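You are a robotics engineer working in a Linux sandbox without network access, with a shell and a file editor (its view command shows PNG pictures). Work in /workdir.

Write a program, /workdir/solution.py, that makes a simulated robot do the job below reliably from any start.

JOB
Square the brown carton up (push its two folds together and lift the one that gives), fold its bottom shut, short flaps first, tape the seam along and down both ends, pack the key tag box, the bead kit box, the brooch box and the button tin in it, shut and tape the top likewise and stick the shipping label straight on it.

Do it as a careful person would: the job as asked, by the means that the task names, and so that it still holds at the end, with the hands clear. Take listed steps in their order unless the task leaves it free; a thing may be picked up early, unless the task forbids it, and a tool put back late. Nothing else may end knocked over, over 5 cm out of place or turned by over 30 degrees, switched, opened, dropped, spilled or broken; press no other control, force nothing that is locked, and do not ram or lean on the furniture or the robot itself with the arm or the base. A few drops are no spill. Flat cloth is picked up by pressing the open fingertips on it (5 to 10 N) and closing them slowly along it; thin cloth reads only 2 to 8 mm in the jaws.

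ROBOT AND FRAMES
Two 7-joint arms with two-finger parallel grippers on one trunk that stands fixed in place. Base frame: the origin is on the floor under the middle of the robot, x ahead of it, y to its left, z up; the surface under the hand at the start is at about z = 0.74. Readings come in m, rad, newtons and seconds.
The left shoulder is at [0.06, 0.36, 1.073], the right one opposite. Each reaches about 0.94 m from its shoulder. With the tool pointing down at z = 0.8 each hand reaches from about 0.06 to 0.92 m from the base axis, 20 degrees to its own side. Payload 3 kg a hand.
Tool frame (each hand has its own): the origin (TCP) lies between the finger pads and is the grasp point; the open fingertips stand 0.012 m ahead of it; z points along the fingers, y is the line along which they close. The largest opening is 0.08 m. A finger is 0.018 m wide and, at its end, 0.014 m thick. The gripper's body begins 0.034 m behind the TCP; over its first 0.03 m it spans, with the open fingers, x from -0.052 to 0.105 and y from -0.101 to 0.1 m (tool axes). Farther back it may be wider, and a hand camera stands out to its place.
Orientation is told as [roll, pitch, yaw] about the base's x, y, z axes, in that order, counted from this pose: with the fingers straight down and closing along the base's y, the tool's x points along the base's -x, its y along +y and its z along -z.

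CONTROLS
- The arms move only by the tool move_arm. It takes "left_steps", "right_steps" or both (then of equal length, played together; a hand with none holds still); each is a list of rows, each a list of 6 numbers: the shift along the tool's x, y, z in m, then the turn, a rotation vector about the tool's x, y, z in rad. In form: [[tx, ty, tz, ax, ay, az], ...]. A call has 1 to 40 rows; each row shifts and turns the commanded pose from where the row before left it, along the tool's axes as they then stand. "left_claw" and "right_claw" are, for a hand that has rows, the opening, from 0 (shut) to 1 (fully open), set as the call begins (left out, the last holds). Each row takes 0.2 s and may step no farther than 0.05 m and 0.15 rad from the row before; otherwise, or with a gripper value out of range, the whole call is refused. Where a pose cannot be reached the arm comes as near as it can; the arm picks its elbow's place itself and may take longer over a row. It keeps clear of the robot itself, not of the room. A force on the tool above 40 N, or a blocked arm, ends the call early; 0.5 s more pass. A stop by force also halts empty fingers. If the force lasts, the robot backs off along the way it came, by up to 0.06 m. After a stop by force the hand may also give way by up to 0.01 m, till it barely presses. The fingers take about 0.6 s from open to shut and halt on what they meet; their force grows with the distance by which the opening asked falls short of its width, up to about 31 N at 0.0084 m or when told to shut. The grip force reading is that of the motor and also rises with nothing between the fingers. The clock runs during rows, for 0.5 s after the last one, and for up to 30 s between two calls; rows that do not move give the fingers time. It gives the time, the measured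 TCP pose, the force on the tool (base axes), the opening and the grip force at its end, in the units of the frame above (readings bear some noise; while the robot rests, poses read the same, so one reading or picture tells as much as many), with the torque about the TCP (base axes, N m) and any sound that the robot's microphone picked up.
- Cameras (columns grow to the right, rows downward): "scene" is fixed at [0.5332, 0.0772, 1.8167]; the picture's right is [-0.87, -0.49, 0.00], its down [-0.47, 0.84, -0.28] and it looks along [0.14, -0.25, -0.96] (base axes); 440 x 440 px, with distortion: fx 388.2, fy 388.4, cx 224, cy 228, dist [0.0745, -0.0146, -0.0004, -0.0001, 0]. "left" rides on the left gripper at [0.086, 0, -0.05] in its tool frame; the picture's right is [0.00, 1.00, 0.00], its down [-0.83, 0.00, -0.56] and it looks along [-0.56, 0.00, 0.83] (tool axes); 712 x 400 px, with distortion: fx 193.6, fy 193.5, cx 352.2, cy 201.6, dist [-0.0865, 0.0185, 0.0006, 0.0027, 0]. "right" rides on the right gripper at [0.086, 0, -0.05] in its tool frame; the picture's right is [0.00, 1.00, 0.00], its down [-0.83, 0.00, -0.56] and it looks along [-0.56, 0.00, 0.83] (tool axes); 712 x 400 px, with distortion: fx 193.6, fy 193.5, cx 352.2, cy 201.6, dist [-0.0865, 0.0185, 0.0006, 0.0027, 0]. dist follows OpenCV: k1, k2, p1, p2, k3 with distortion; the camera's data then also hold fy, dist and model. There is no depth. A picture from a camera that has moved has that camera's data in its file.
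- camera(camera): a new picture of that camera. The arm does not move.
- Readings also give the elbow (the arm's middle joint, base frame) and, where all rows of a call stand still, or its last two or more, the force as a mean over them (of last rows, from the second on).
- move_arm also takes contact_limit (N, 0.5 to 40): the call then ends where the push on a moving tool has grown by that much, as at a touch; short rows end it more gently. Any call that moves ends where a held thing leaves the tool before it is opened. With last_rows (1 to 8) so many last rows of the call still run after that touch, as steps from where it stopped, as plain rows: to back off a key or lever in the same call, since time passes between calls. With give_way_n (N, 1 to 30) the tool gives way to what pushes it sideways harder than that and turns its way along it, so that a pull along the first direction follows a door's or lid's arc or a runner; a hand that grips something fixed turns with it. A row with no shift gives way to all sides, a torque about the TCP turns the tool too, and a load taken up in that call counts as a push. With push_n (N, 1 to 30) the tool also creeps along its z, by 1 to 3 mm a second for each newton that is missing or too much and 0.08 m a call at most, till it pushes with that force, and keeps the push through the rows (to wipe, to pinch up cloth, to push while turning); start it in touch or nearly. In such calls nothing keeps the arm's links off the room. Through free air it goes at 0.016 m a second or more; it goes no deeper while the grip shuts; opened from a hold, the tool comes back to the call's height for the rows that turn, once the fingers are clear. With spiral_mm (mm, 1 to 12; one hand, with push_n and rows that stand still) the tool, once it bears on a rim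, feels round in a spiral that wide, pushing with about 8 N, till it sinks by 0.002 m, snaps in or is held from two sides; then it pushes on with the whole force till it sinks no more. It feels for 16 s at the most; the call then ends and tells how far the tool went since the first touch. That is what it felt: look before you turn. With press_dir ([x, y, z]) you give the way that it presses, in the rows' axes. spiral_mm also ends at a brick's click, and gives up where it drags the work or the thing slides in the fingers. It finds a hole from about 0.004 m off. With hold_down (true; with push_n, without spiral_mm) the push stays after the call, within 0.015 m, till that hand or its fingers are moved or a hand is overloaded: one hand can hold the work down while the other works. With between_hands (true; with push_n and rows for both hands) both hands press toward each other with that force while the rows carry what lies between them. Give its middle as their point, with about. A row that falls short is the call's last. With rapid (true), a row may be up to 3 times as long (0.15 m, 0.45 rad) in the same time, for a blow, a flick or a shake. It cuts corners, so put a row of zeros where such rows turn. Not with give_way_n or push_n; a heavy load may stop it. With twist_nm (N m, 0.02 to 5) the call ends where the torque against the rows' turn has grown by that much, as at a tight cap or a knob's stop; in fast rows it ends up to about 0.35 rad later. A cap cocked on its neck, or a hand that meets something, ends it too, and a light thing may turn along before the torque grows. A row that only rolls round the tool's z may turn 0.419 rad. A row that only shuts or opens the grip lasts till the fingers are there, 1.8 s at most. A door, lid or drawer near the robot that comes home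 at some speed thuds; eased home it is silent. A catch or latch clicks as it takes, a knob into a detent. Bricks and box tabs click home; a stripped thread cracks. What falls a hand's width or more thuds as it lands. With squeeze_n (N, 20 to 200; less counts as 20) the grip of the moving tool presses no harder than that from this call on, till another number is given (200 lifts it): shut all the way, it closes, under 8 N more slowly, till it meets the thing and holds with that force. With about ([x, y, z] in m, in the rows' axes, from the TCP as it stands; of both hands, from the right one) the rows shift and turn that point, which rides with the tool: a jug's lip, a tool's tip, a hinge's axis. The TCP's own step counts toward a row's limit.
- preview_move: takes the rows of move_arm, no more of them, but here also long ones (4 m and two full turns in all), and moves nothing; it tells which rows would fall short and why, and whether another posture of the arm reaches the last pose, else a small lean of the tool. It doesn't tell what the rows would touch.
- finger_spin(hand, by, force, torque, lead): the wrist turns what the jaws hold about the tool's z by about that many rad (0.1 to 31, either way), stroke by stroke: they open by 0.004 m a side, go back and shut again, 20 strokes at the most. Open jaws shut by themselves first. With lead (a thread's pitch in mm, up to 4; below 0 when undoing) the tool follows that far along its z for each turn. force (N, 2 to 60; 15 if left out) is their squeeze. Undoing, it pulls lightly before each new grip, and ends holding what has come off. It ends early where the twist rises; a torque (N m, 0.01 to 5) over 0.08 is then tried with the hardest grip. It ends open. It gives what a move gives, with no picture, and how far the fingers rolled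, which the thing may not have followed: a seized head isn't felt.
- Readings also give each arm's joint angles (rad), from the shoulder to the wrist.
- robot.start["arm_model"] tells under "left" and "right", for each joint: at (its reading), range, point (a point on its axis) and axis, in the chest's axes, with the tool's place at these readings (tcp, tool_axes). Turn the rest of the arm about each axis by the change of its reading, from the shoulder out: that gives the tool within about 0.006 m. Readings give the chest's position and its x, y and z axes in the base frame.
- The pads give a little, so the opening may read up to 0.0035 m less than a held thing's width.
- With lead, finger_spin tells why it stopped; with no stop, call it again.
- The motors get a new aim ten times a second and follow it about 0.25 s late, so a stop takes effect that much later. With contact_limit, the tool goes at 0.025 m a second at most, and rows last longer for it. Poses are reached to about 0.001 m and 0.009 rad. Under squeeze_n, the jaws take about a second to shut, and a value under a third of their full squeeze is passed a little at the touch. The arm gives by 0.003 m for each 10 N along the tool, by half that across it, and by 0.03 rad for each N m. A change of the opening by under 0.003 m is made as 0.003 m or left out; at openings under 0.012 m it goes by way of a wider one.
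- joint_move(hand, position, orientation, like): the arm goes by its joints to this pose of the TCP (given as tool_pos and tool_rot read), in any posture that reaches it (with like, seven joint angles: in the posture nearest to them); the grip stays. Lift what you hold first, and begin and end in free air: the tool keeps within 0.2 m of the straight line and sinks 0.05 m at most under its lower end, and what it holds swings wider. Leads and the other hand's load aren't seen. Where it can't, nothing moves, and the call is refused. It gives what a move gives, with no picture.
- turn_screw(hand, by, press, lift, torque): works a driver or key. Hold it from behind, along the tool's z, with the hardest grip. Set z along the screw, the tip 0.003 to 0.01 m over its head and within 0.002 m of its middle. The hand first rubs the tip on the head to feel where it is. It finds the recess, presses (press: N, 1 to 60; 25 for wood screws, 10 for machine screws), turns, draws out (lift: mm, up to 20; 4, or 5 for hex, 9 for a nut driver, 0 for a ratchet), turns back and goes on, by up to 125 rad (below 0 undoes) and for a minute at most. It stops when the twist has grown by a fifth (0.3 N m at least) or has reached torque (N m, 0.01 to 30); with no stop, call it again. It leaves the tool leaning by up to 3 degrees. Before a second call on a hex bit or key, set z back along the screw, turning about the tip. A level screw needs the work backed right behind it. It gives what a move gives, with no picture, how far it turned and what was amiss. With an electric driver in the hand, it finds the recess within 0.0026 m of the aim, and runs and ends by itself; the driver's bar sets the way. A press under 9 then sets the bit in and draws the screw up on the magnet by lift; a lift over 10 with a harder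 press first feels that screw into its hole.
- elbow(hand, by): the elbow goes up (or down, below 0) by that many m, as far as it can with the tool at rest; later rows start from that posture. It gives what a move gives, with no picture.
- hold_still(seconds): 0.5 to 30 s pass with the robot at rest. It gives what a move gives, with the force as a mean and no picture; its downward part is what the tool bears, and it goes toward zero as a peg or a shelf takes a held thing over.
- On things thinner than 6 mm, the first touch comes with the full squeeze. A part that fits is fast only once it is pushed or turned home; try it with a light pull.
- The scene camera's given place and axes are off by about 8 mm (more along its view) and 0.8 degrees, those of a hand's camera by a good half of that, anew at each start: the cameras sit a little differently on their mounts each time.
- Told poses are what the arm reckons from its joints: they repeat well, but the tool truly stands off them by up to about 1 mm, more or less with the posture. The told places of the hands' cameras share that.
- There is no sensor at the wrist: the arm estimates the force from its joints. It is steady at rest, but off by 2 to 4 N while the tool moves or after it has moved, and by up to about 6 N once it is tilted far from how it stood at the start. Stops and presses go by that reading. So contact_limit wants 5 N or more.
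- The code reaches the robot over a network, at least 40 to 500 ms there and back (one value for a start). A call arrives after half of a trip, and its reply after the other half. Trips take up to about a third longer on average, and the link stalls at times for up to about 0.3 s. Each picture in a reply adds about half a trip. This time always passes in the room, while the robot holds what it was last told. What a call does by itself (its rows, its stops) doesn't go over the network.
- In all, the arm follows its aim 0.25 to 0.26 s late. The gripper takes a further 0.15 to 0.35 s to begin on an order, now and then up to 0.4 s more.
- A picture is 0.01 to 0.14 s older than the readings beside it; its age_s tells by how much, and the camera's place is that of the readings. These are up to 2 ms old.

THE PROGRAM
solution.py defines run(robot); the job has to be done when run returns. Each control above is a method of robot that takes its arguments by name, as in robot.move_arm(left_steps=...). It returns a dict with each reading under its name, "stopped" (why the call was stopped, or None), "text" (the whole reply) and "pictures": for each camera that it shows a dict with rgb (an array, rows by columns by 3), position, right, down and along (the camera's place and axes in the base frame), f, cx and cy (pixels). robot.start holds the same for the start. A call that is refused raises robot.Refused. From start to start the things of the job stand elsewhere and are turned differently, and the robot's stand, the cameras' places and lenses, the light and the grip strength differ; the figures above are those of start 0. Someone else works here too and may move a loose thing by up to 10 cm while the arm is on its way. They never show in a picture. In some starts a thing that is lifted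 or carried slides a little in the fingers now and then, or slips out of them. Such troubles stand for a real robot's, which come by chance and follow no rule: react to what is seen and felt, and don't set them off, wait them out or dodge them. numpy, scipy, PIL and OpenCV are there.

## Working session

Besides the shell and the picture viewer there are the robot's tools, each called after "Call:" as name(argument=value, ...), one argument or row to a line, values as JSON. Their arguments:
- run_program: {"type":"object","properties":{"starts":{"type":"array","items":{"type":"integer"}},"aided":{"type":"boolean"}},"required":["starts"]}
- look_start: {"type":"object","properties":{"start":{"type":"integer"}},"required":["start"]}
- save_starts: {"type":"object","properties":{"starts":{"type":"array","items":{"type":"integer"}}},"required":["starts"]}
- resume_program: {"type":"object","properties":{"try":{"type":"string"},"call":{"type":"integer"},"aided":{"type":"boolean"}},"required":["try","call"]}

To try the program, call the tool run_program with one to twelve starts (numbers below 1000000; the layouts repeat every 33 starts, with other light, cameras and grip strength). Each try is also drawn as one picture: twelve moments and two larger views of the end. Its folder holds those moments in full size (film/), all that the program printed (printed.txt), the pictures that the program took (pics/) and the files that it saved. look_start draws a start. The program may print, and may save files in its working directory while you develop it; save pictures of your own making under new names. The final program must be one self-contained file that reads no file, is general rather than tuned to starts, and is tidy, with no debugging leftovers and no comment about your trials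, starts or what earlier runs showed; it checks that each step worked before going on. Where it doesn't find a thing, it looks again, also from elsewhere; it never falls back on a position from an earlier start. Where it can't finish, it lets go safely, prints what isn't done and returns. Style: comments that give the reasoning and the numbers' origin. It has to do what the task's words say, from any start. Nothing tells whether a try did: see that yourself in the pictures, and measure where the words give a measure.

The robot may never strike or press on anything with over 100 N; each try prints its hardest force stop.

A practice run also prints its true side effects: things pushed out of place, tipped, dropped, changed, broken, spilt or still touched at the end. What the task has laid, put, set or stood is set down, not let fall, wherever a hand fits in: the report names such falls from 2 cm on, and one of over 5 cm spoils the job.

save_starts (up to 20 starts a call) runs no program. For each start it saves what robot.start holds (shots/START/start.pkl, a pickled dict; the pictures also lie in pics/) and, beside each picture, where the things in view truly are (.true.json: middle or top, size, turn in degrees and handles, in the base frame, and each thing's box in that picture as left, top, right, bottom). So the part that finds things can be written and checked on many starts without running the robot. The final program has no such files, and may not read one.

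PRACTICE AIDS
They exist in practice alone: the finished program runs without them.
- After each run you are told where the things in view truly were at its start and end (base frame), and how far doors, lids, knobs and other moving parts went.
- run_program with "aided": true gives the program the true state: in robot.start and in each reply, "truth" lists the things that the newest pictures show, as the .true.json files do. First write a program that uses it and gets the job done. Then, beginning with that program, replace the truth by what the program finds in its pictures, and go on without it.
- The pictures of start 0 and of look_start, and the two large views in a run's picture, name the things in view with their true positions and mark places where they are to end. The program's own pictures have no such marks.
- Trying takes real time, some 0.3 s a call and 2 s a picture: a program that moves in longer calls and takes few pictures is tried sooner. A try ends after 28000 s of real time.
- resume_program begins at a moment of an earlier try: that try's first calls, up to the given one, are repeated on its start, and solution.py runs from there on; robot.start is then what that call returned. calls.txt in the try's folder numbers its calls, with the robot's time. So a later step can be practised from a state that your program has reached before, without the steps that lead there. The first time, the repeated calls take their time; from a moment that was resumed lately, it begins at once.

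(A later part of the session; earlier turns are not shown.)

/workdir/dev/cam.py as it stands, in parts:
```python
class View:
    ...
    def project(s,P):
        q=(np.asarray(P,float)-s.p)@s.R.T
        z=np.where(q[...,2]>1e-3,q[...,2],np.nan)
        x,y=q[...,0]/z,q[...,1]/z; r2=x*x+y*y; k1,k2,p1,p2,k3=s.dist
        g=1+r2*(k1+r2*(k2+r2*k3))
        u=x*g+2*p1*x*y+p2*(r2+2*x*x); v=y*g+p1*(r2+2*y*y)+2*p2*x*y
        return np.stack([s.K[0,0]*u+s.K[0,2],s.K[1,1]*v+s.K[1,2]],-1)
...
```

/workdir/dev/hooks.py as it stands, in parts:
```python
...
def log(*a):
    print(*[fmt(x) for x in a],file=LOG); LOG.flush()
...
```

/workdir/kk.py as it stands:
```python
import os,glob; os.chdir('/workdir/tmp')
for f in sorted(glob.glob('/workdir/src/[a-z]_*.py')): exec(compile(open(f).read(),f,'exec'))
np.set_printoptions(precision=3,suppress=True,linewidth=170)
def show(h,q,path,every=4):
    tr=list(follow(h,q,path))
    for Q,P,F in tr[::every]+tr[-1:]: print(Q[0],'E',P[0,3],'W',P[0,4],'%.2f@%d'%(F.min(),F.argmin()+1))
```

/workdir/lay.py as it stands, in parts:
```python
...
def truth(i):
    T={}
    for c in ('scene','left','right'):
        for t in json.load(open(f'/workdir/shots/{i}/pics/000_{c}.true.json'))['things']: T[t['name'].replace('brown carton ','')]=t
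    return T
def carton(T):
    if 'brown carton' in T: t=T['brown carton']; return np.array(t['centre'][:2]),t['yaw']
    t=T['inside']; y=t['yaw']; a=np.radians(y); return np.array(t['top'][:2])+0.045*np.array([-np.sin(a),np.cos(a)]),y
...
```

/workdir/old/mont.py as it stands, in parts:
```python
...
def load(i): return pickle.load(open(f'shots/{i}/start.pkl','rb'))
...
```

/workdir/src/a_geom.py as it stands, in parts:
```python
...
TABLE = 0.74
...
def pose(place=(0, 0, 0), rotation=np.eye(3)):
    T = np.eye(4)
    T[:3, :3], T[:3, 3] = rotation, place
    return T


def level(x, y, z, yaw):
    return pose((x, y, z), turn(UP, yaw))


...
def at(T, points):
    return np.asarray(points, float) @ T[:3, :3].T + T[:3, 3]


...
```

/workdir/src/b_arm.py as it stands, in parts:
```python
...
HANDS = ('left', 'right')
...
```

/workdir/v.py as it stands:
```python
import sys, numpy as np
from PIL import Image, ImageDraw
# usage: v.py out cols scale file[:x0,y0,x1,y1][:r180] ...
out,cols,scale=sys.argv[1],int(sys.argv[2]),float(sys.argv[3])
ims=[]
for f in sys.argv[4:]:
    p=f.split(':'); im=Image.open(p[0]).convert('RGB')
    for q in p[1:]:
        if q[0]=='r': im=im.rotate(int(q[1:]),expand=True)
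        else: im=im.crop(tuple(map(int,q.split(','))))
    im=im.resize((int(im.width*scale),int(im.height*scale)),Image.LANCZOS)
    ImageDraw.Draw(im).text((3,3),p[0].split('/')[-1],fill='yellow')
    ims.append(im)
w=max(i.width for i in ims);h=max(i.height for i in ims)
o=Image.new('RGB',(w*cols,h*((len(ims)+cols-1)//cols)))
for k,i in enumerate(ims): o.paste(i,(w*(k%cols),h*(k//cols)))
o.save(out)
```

View /workdir/tmp/a.png

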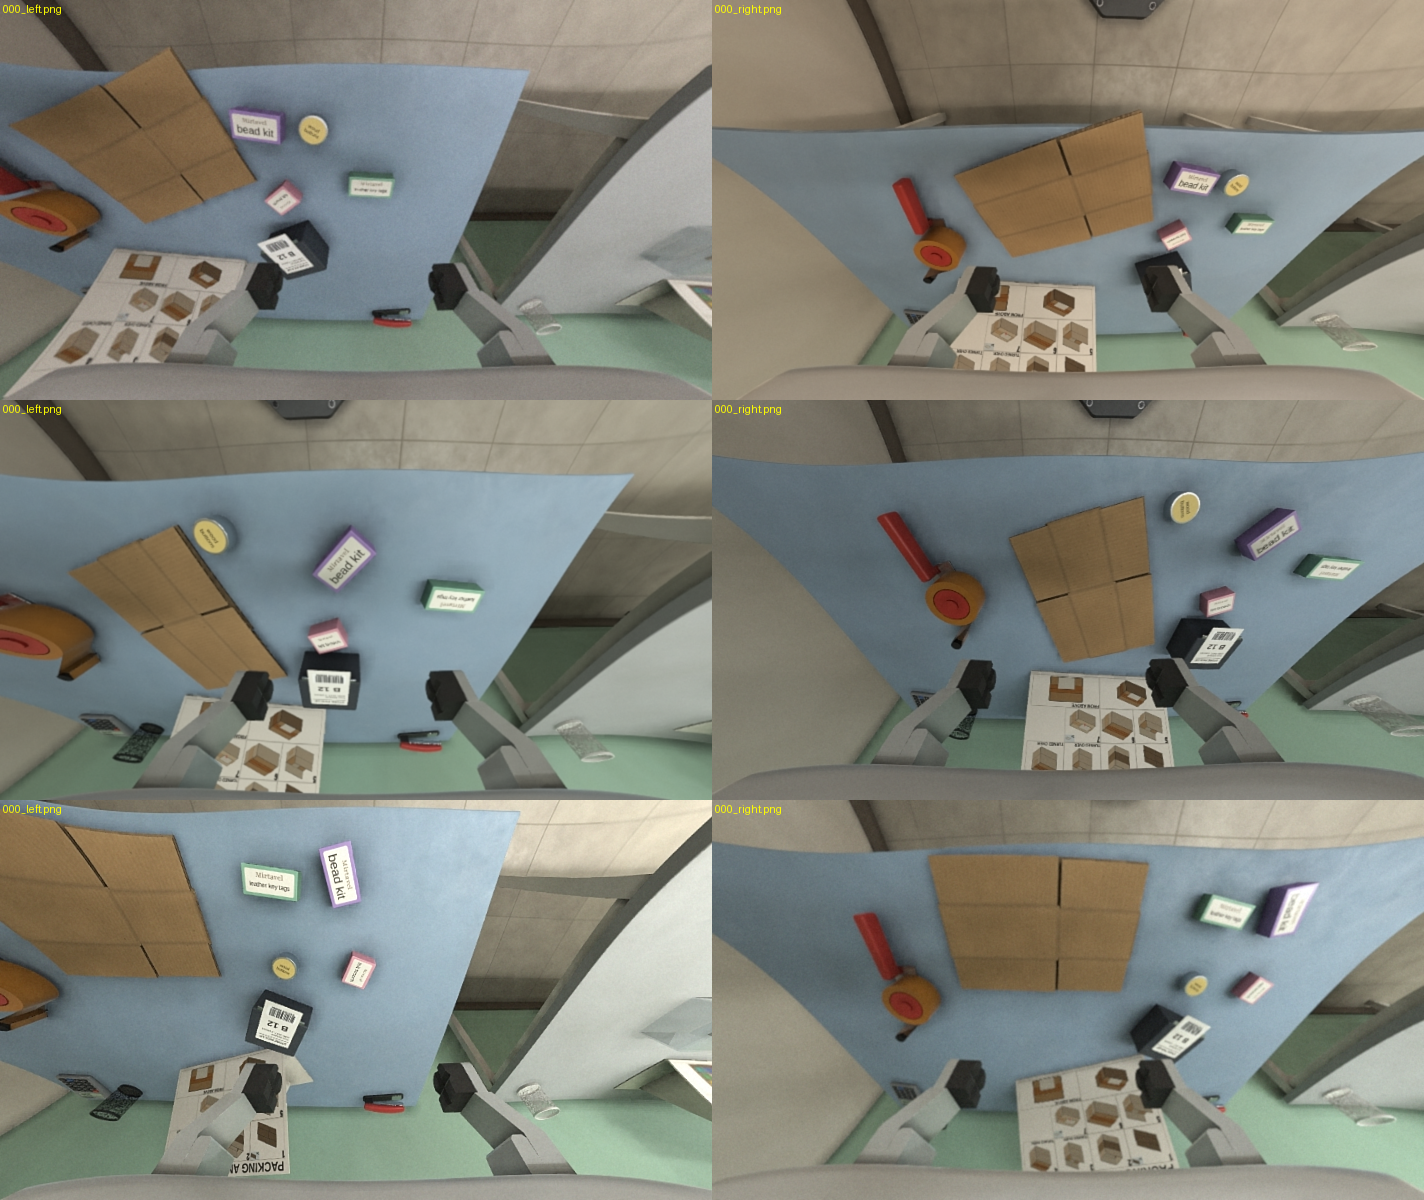

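View /workdir/tmp/lay.png

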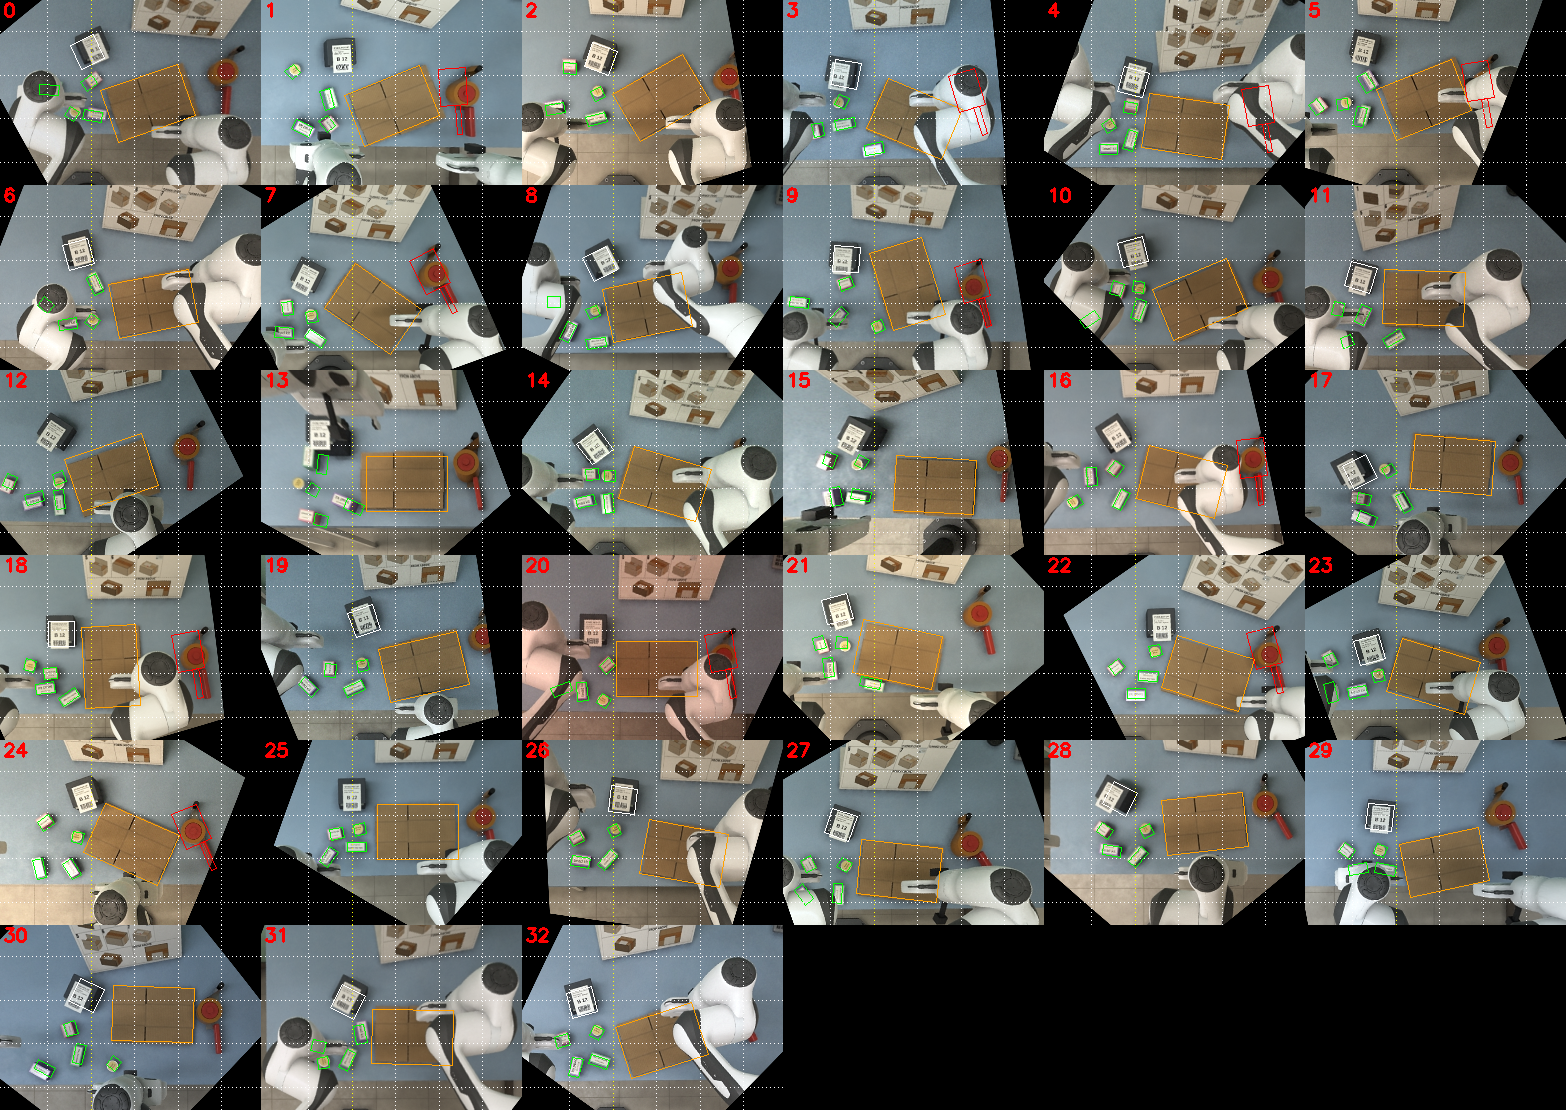

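```bash
cd /workdir && for f in x1 x2 x3 x4 x6; do echo "--- $f"; cat dev/$f.py | cut -c1-220; done; ls runs | tail -3; ls runs/$(ls runs | tail -1)
```

```text
--- x1
LEN,WID,HGT,FLAP,CARD=0.22,0.15,0.101,0.075,0.0035
def fold_hands(C,theta,alpha,mid,press,lift=0.0,tl=None,tr=0.0,lap=0.0035):
    """C: flat frame; theta opening, alpha front wall elevation; mid: x of the diagonal's middle"""
    A=vec(-0.222*cosd(alpha),0,0.222*sind(alpha)); K=vec(0.15*cosd(theta-alpha),0,0.15*sind(theta-alpha))
    d=unit(K-A); n=vec(-d[2],0,d[0])
    off=vec(mid-(A[0]+K[0])/2,0,lift+CARD)
    grow=CARD*sind(theta/2)
    pa=A+off+d*(press-grow); pc=K+off-d*(press-grow)
    Rl=axes((sind(tl),0,-cosd(tl)),(-1,0,0)); Rr=axes((sind(tr),0,-cosd(tr)),(1,0,0))
    return {'left':C@placed(pa,Rl,(-0.009,0,0.012-lap)),'right':C@placed(pc,Rr,(-0.009,0,0.012-lap))}
def both(P): return {h:[p[h] for p in P] for h in HANDS}
def beta(theta): return np.degrees(np.arctan2(0.15*sind(theta),0.222+0.15*cosd(theta)))
def run(robot):
    r=Proxy(robot); b=Arms(r)
    t=r.truth['brown carton']; C=level(*t['centre'][:2],TABLE,t['yaw'])
    def st(theta,press=0.003,delta=0.0,mid=0.075,lift=0.002):
        tl=max(0,theta-beta(theta)-90+40+delta)
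        return fold_hands(C,theta,beta(theta)-delta,mid,press,lift,tl,delta/2)
    flat=lambda p:fold_hands(C,0,0,0.075,p,0,0,0)
    pre={h:raised(T,0.08) for h,T in flat(-0.012).items()}
    main=[st(a) for a in range(20,136,5)]
    back=[st(a,delta=np.interp(a,(90,135),(28,0)),mid=np.interp(a,(90,135),(0.13,0.075))) for a in range(130,89,-5)]
    for h in HANDS: b.prepare(h,[pre[h],flat(0)[h]]+both(main+back)[h])
    b.move(pre,opening={'left':0.04,'right':0.04})
    b.move(flat(-0.012),step=0.012)
    b.move(flat(0.003),step=0.004)
    def lifted(p):
        H=flat(p); H['left']=shifted(H['left'],UP*0.04+C[:3,0]*0.002); return H
    b.move(lifted(0.003),step=0.005)
    for p in (0.012,0.014,0.016,0.018):
        b.move(lifted(p),step=0.003); r.tell()
    def span(a): return np.sqrt(0.222**2+0.15**2+2*0.222*0.15*cosd(a))-2*CARD*sind(a/2)*-1
    for seg in ((12,16,20),(25,30),(35,40,45)):
        b.move(both([st(a,0.018-(0.372-span(a))/2,delta=-beta(a)*np.interp(a,(10,45),(1.3,0)),lift=0) for a in seg]),step=0.006); r.tell()
    for seg in (range(50,71,5),range(75,91,5),range(95,111,5),(115,120),(125,),(130,),(133,),(136,),(139,)):
        b.move(both([st(a) for a in seg]),step=0.012,spin=3); r.tell()
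    b.move(both(back[:5]),step=0.012,spin=3); r.tell()
    b.move(both(back[5:]),step=0.012,spin=3); r.tell()
    b.move({'right':shifted(b.aim['right'],C[:3,0]*0.03+UP*0.02),'left':shifted(b.aim['left'],-C[:3,0]*0.02)},step=0.004); r.tell()
    b.move({'right':raised(b.aim['right'],0.1),'left':shifted(b.aim['left'],-C[:3,0]*0.05+UP*0.2)}); r.tell()
--- x2
LEN,WID,HGT,FLAP,CARD=0.22,0.15,0.101,0.075,0.0035
def both(P): return {h:[p[h] for p in P] for h in HANDS}
def fold_hands(C,theta,alpha,xa,press,lap=0.0035,tl=0,tr=0,deep=0):
    B=vec(xa+0.222*cosd(alpha),0,CARD)
    A=B+vec(-0.222*cosd(alpha),0,0.222*sind(alpha)); w=vec(cosd(theta-alpha),0,sind(theta-alpha)); K=B+0.15*w
    pa=A+vec(press-CARD*sind(theta),0,0); pc=K+vec(-press+CARD*sind(theta),0,CARD*sind(tr)*0.6)-deep*w
    Rl=axes((sind(tl),0,-cosd(tl)),(-1,0,0)); Rr=axes((sind(tr),0,-cosd(tr)),(1,0,0))
    pa=pa+vec(0,0,0.018*sind(tl)-0.0035+0.0002*tl/5)
    return {'left':C@placed(pa,Rl,(-0.009,0,0.012)),'right':C@placed(pc,Rr,(-0.009,0,0.012-lap))}
def run(robot):
    r=Proxy(robot); b=Arms(r)
    t=r.truth['brown carton']; C=level(*t['centre'][:2],TABLE,t['yaw'])
    def xa(theta): return -0.111+0.075*(1-cosd(min(theta,90)))
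    def st(theta,press=0.003,alpha=0,deep=0):
        return fold_hands(C,theta,alpha,xa(theta),press,np.interp(theta,(40,70),(0.0035,0.009)),np.clip(theta-50,0,34),np.interp(theta,(35,75),(0,44)),deep)
    flat=lambda p:st(0,p)
    pre={h:raised(T,0.08) for h,T in flat(-0.012).items()}
    main=[st(a) for a in range(20,136,5)]
    b.prepare('left',[pre['left'],flat(0)['left']]+both(main[:13])['left'])
    b.prepare('right',[pre['right'],flat(0)['right']]+both(main)['right'])
    b.move(pre,opening={'left':0.04,'right':0.04})
    b.move(flat(-0.012),step=0.012)
    b.move(flat(0.007),step=0.004)
    def lifted(p):
        H=flat(p); H['left']=shifted(H['left'],UP*0.04+C[:3,0]*0.002); return H
    b.move(lifted(0.007),step=0.006); r.tell()
    b.move(lifted(0.018),step=0.003); r.tell()
    def press(a): return max(0.004,0.018-0.075*(1-cosd(a))*1.1)
    b.move(both([st(14,press(14),10),st(18,press(18),5),st(22,press(22),0)]),step=0.006); r.tell()
    for seg in ((26,30,35),(40,45,50),(55,60,65),(70,75,80)):
        b.move(both([st(a,press(a)) for a in seg]),step=0.01,spin=3); r.tell()
    b.move({'right':st(82,0.002,deep=0.004)['right']},step=0.003); r.tell()
    b.move({'right':st(82,0.002,deep=0.008)['right']},step=0.003); r.tell()
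    L=b.aim['left']
    b.move({'left':[shifted(L,-C[:3,0]*0.02+UP*0.01),shifted(L,-C[:3,0]*0.13+UP*0.2)]},step=0.02); r.tell()
    for seg,d in (((86,90,95),0.008),((100,105,110),0.007),((115,120,125),0.005),((130,),0.004),((135,),0.004),((138,),0.004),((141,),0.004)):
        b.move({'right':[st(a,0.002,deep=d)['right'] for a in seg]},step=0.008); r.tell()
    b.move({'right':[st(a,0.0,deep=0.003)['right'] for a in range(130,99,-5)]},step=0.012); r.tell()
    b.move({'right':[st(a,0.0,deep=0.002)['right'] for a in range(95,79,-5)]},step=0.012); r.tell()
    b.move({'right':shifted(b.aim['right'],C[:3,0]*0.03+UP*0.06)},step=0.01); r.tell()
--- x3
def run(robot):
    r=Proxy(robot); b=Arms(r)
    ex=vec(cosd(-93),sind(-93),0)
    b.aim['right']=raised(b.aim['right'],-0.0035)
    T=b.aim['right']
    for a in (83,85,87,89,91,93,96,100,105,110,115,120,125,130,135,138):
        T2=shifted(T,ex*0.15*(cosd(a)-cosd(82))+UP*0.15*(sind(a)-sind(82)))
        b.move({'right':T2},step=0.004); r.tell('scene')
--- x4
LEN,WID,HGT,FLAP,CARD=0.22,0.15,0.101,0.075,0.0035
TOP=HGT/2+CARD; END=LEN/2+CARD; ROLLER=vec(0.141,-0.050,0); RR=0.012
def gun_pose(B,x,z,lean,G,y=0.0):
    a=vec(sind(lean),0,-cosd(lean)); s=vec(cosd(lean),0,sind(lean))
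    return B@placed(vec(x,y,z),np.column_stack([a,s,np.cross(a,s)]),ROLLER)@G
def grasp(t,cam,a=-0.042): return pose((a,-0.0165,0),axes((sind(t),0,-cosd(t)),(cam,0,0)))
def tape_paths(B,G,l0=-58,l1=-12,l2=40,l3=75,lc=26):
    g=lambda x,z,l:gun_pose(B,x,z,l,G)
    p1=[g(END+RR+0.03,TOP+0.05,l0),g(END+RR+0.02,TOP-0.045,l0),g(END+RR,TOP-0.045,l0),g(END+RR,TOP,l0)]+[g(END+RR*cosd(a),TOP+RR*sind(a),l0+(l1-l0)*a/90) for a in (30,60,90)]
    p2=[g(END,TOP+RR,l1),g(0,TOP+RR,(l1+l2)/2),g(-END,TOP+RR,l2)]
    p3=[g(-END,TOP+RR,l2)]+[g(-END-RR*sind(a),TOP+RR*cosd(a),l2+(l3-l2)*a/90) for a in (30,60,90)]+[g(-END-RR,TOP-0.045,l3),g(-END-RR,TOP-0.045,50),g(-END-RR,TOP-0.045,lc),g(-END-RR-0.03,TOP,lc)]
    return p1,p2,p3
def run(robot):
    r=Proxy(robot); b=Arms(r)
    b.move({'left':pose((0.4,0.55,1.1),DOWN)})
    G=grasp(28,1)
    for mode,c in (('elbow',(0.66,-0.2,0.866,-80)),('rows',(0.66,-0.2,0.83,-85)),('jm',(0.66,-0.2,0.866,-80))):
        p=tape_paths(level(*c),G)
        b.move({'right':b.overhead('right',b.aim['right'])})
        b.swing('right',b.overhead('right',p[0][0]),vec(-1.44,0.67,1.2,2.01,1.35,0.52,-1.23))
        b.move({'right':p[0]},step=0.03); log(b.joints('right'),b.now['right_elbow'])
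        T=b.aim['right']
        if mode=='elbow':
            for k in range(6):
                b.now=r.elbow(hand='right',by=-0.03); log(b.joints('right'),b.now['right_elbow'],distance(b.measured('right'),T),angle_between(b.measured('right'),T))
        if mode=='jm':
            for q7 in np.linspace(b.joints('right')[6],1.2,8)[1:]:
                Q=postures('right',T,200); q=b.joints('right').copy(); q[4]-=(q7-q[6])*1.25; q[6]=q7
                q=Q[np.abs(Q-q).max(1).argmin()]
                b.swing('right',T,q); log('want',np.round(q,2))
        try:
            for P in p[1]+p[2]:
                b.move({'right':P},step=0.02,spin=4); log('   ',b.joints('right'),distance(b.measured('right'),P))
        except Trouble as e: log(e)
--- x6
def run(robot):
    r=Proxy(robot); b=Arms(r); C=true_flat(r); park(b,'right')
    square_up(r,b,C)
    lying=raised(C,SIDE)@RX(90)
    up=level(0.65,-0.22,0.866,-85)
    turn_over(r,b,lying,up,0.02)
    park(b,'left'); r.tell(); B=true_box(r)
    fold_flaps(r,b,B); true_box(r)
090_start15
091_start15
092_start15
calls.txt
film
film.png
log.txt
pics
printed.txt
solution.py
```

```bash
cd /workdir && for n in 069 075 080 081 082 089; do echo "--- $n"; f=$(ls -d runs/${n}_*|head -1)/solution.py; awk '/^def run\(robot\)/{p=1} p' $f | cut -c1-230; done; cat old/v1/d_square.py | sed -n '/def quarter_turn/,/^def clamp/p' | head -20
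```

```text
--- 069
def run(robot):
    r=Proxy(robot,42); b=Arms(r)
    r.tell(); B=true_box(r)
    fold_flaps(r,b,B); true_box(r)
--- 075
def run(robot):
    r=Proxy(robot,145); b=Arms(r)
    B=level(0.629,-0.1995,0.866,-52)
    gun=level(0.72,-0.591,TABLE+GUN_MIDDLE,-4)
    B=spin_box(r,b,B,B,-180)
    b.move({'left':b.overhead('left',b.aim['left'])})
    way=take_gun(r,b,gun,tape_way(B))
    hold(r,b,B); tape_pass(r,b,B); unhold(r,b,B); put_gun(r,b,gun,way)
    B=true_box(r); park(b,'left'); park(b,'right')
    lying=level(0.65,-0.2,TABLE+SIDE+0.002,-75)@RX(90)
    turn_over(r,b,B@RX(180),lying,-0.02)
    turn_over(r,b,lying,level(0.65,-0.2,0.795,-75),0.035)
    true_box(r)
--- 080
def run(robot):
    r=Proxy(robot,205); b=Arms(r)
    B=level(0.6265,-0.2025,0.866,-51.3); goal=level(0.64,-0.2,0.866,0)
    B=spin_box(r,b,B,goal,-180)
    B=spin_box(r,b,B,goal,180)
--- 081
def run(robot):
    r=Proxy(robot,118); b=Arms(r)
    B=level(0.629,-0.1995,0.866,-52); b.aim['left']=hold_pose(B,-0.007)
    g=lambda x,z,l:gun_pose(B,x,z,l)
    f0=b.force('right')
    for p in (-0.004,0.0,0.003,0.006,0.009,0.012,0.015,-0.005):
        b.move({'right':g(END+RR-p,TOP-0.052,-58)},step=0.004,dwell=2)
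        log('@',p,np.round(B[:3,:3].T@(b.force('right')-f0),1),np.round(B[:3,:3].T@b.force('left'),1),b.width('right'))
        r.tell('left')
--- 082
def run(robot):
    r=Proxy(robot,205); b=Arms(r)
    B=level(0.6265,-0.2025,0.866,-51.3)
    B=spin_box(r,b,B,level(0.64,-0.23,0.866,0),-87+51.3)
    park(b,'left'); park(b,'right')
    lying=level(0.66,-0.25,TABLE+SIDE+0.002,-87)@RX(90)
    turn_over(r,b,B@RX(180),lying,-0.02)
    turn_over(r,b,lying,level(0.65,-0.25,0.795,-87),0.035)
    park(b,'left'); park(b,'right')
    true_box(r)
--- 089
def run(robot):
    r=Proxy(robot,205); b=Arms(r)
    B=level(0.6265,-0.2025,0.866,-51.3)
    L=level(0.835,0.037,0.815,-27)
    park(b,'left'); look_at(b,'right',at(L,(-0.05,0,0.0)),at(L,(-0.06,-0.17,0.14)))
    opts=[[label_pose(L,-0.09,0.04,42,s),label_pose(L,-0.04,0,42,s),label_pose(L,-0.04,0.15,42,s),label_pose(B,-0.04,TOP+0.1,42,s),label_pose(B,-0.04,TOP+0.01,80,s)] for s in (1,-1)]
    i=b.easiest('left',opts); s=(1,-1)[i]; P=opts[i]; log('side',s); b.prepare('left',P)
    b.move({'left':P[0]},opening={'left':0.03}); lab(r,'before')
    b.move({'left':[label_pose(L,-0.06,0.005,42,s),P[1]]},step=0.006); lab(r,'at')
    b.grip({'left':0},squeeze_n=200); lab(r,'shut')
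    b.move({'left':label_pose(L,-0.035,0.02,42,s)},step=0.005); lab(r,'up 20')
    b.move({'left':label_pose(L,-0.02,0.06,42,s)},step=0.005); lab(r,'up 60')
    b.move({'left':label_pose(L,-0.02,0.14,42,s)},step=0.008); lab(r,'up 140')
def quarter_turn(box, goal):
    """The box's way up, round its seam by a quarter turn, and down to `goal`."""
    high = TABLE + np.hypot(SIDE, HGT / 2 + FLAP) + 0.025
    first, last = raised(box, high - box[2, 3]), raised(goal, high - goal[2, 3])
    return [box] + [blend(first, last, share) for share in sweep(0, 1, 1 / 9)] + [goal]


def flap_pose(box, outward, angle, radius, beside=0.):
    """The right hand's fingertips on the flap at the side `outward` when that is folded by `angle`:
    `radius` from its crease and then `beside` outward. They press by 0.003 m, which is 8 N."""
    outward = vec(*outward, 0)
    along, face = UP * cosd(angle) - outward * sind(angle), outward * cosd(angle) + UP * sind(angle)
    point = outward * (END - CARD / 2, SIDE - CARD / 2, 0) + radius * along + face * CARD / 2 + outward * beside
    point += UP * (HGT / 2 - 0.003)
    if outward[0]:
        # Leaning so, the hand with its camera fits between the upright long flaps down to 0.02 m under the rim.
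        return box @ placed(point + (0, 0.012, -CARD), axes((0, sind(22), -cosd(22)), (0, 1, 0)), TIP)
    lean = 15 if outward[1] < 0 else 0      # lifts the camera over the far flap, which is folded first
    return box @ placed(point, axes((0, sind(lean), -cosd(lean)), (0, 1, 0)), (0, 0, TIP[2]))
```

```bash
cd /workdir && cat > tmp/c1.py <<'EOF'
exec(open('/workdir/kk.py').read()); exec(open('/workdir/dev/cam.py').read())
import pickle,json,sys
sys.path.insert(0,'/workdir'); from lay import truth,carton
rows={}
def add(k,v): rows.setdefault(k,[]).append(v)
for i in range(33):
    S=pickle.load(open(f'/workdir/shots/{i}/start.pkl','rb')); T=truth(i)
    for h in HANDS:
        v=View(S['pictures'][h]); L=np.log(cv2.GaussianBlur(v.rgb.astype(np.float32),(0,0),0.7)+4)
        F=np.dstack([L[...,0]-L[...,1],L[...,2]-L[...,1],L.mean(2)])
        def samp(P):
            uv=np.nan_to_num(v.project(P),nan=-9).round().astype(int); ok=(uv[:,0]>0)&(uv[:,0]<711)&(uv[:,1]>0)&(uv[:,1]<250); return F[uv[ok,1],uv[ok,0]]
        g=np.array([(x,y,TABLE) for x in np.arange(0.56,0.85,0.01) for y in np.arange(-0.6,0.4,0.01)])
        f=samp(g); blue=f[:,1]-f[:,0]; tab=np.median(f[blue>np.percentile(blue,50)],0)
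        near=f[np.linalg.norm(f[:,:2]-tab[:2],axis=1)<0.2]
        add('table',tab); add('table sd',np.r_[near.std(0)]); add('tablelo',np.percentile(near-tab,2,axis=0)); add('tablehi',np.percentile(near-tab,98,axis=0))
        c,y=carton(T); C=level(*c,0.75,y)@pose((0.075,0,0))
        f=samp(at(C,[(x,y,0) for x in np.arange(-0.16,0.16,0.01) for y in np.arange(-0.1,0.1,0.01)]))
        if len(f)>100: add('carton',np.median(f,0)-tab)
        for n in ('key tag box','bead kit box','brooch box','button tin','label feeder','shipping label'):
            if n in T and h=='left':
                t=T[n]; s=np.array(t['size']); G=level(*t['centre'],t['yaw'])
                uv=v.project(at(G,[(a*s[0]/2,b*s[1]/2,c*s[2]/2) for a in (-1,1) for b in (-1,1) for c in (-1,1)]))
                if not np.isfinite(uv).all() or uv[:,1].max()>260 or uv.min()<0 or uv[:,0].max()>711: continue
                m=np.zeros(F.shape[:2],np.uint8); cv2.fillConvexPoly(m,cv2.convexHull(uv.round().astype(np.int32)),1); f=F[m>0]-tab
                w=np.array((0.27,-0.3)); d={'key':(-1,-0.3),'bea':(0.6,0.8),'bro':(1,0.1),'but':(0.1,-1)}.get(n[:3])
                if d: k=(f[:,:2]-w)@d; add(n,np.median(f[k>np.percentile(k,85)],0))
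                elif 'feeder' in n: add(n,np.median(f[f[:,2]<np.percentile(f[:,2],30)],0))
                else: add(n,np.median(f[f[:,2]>np.percentile(f[:,2],60)],0))
        if h=='right':
            f=(F[:260]-tab).reshape(-1,3); r=f[(f[:,0]>1.0)&(f[:,1]>-0.7)]; add('red',np.median(r,0)); r=f[(f[:,1]<-1.05)]; 
            if len(r)>30: add('orange',np.median(r,0))
for k,v in rows.items():
    v=np.array(v); print('%-15s'%k,len(v),'med',np.median(v,0),'min',v.min(0),'max',v.max(0))
EOF
python3 tmp/c1.py
```

```text
table           66 med [-0.108  0.047  4.937] min [-0.205 -0.012  4.662] max [-0.037  0.142  5.276]
table sd        66 med [0.034 0.031 0.275] min [0.025 0.019 0.145] max [0.047 0.044 0.472]
tablelo         66 med [-0.019 -0.128 -0.978] min [-0.031 -0.151 -1.472] max [-0.012 -0.061 -0.413]
tablehi         66 med [0.131 0.018 0.382] min [0.102 0.01  0.116] max [0.158 0.035 0.634]
carton          66 med [ 0.341 -0.445 -0.329] min [ 0.325 -0.457 -0.526] max [ 0.35  -0.427 -0.172]
key tag box     32 med [-0.152 -0.234 -0.313] min [-0.188 -0.255 -0.64 ] max [-0.062 -0.182  0.139]
bead kit box    30 med [ 0.291  0.228 -0.056] min [ 0.234  0.144 -0.452] max [0.314 0.289 0.249]
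brooch box      32 med [ 0.455  0.012 -0.19 ] min [ 0.229 -0.047 -0.682] max [0.487 0.042 0.394]
button tin      32 med [ 0.229 -0.545  0.116] min [ 0.171 -0.582 -0.1  ] max [ 0.246 -0.488  0.346]
red             33 med [ 1.13  -0.226 -0.85 ] min [ 1.08  -0.275 -1.018] max [ 1.17  -0.166 -0.676]
orange          2 med [ 0.582 -1.118 -0.788] min [ 0.574 -1.144 -0.979] max [ 0.589 -1.092 -0.596]
shipping label  10 med [ 0.125 -0.129  0.439] min [ 0.076 -0.137  0.297] max [ 0.136 -0.093  0.563]
label feeder    3 med [ 0.048 -0.021 -0.863] min [ 0.041 -0.042 -0.99 ] max [ 0.052 -0.016 -0.857]
```

```bash
cd /workdir && python3 -c "
import pickle,numpy as np
from PIL import Image
for i in (0,9,15,20):
  S=pickle.load(open(f'shots/{i}/start.pkl','rb'))
  for h in ('left','right'):
    a=np.asarray(S['pictures'][h]['rgb']); b=np.array(Image.open(f'shots/{i}/pics/000_{h}.png').convert('RGB'))
    print(a.dtype,a.shape,a[150,440],b[150,440],np.abs(a.astype(int)-b).mean(), {k:v for k,v in S['pictures'][h].items() if k in('f','fy','cx','cy','dist','age_s')})
"

```

```text
uint8 (400, 712, 3) [141 158 170] [141 158 170] 0.0 {'f': 193.6, 'cx': 352.2, 'cy': 201.6, 'fy': 193.5, 'dist': array([-0.0865,  0.0185,  0.0006,  0.0027,  0.    ]), 'age_s': 0.03}
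uint8 (400, 712, 3) [121 132 136] [121 132 136] 0.0 {'f': 193.6, 'cx': 352.2, 'cy': 201.6, 'fy': 193.5, 'dist': array([-0.0865,  0.0185,  0.0006,  0.0027,  0.    ]), 'age_s': 0.041}
uint8 (400, 712, 3) [140 160 172] [140 160 172] 0.0 {'f': 193.6, 'cx': 352.2, 'cy': 201.6, 'fy': 193.5, 'dist': array([-0.0865,  0.0185,  0.0006,  0.0027,  0.    ]), 'age_s': 0.034}
uint8 (400, 712, 3) [ 98 111 119] [ 98 111 119] 0.0 {'f': 193.6, 'cx': 352.2, 'cy': 201.6, 'fy': 193.5, 'dist': array([-0.0865,  0.0185,  0.0006,  0.0027,  0.    ]), 'age_s': 0.043}
uint8 (400, 712, 3) [169 192 202] [169 192 202] 0.0 {'f': 193.6, 'cx': 352.2, 'cy': 201.6, 'fy': 193.5, 'dist': array([-0.0865,  0.0185,  0.0006,  0.0027,  0.    ]), 'age_s': 0.07}
uint8 (400, 712, 3) [121 139 148] [121 139 148] 0.0 {'f': 193.6, 'cx': 352.2, 'cy': 201.6, 'fy': 193.5, 'dist': array([-0.0865,  0.0185,  0.0006,  0.0027,  0.    ]), 'age_s': 0.081}
uint8 (400, 712, 3) [143 164 184] [143 164 184] 0.0 {'f': 193.6, 'cx': 352.2, 'cy': 201.6, 'fy': 193.5, 'dist': array([-0.0865,  0.0185,  0.0006,  0.0027,  0.    ]), 'age_s': 0.034}
uint8 (400, 712, 3) [149 118  84] [149 118  84] 0.0 {'f': 193.6, 'cx': 352.2, 'cy': 201.6, 'fy': 193.5, 'dist': array([-0.0865,  0.0185,  0.0006,  0.0027,  0.    ]), 'age_s': 0.031}
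```

```bash
cd /workdir && python3 v.py tmp/a.png 3 3.0 shots/15/pics/000_left.png:220,30,390,260 shots/9/pics/000_right.png:150,90,320,320 shots/9/pics/000_left.png:180,100,380,330
```

```text
(no output)
```

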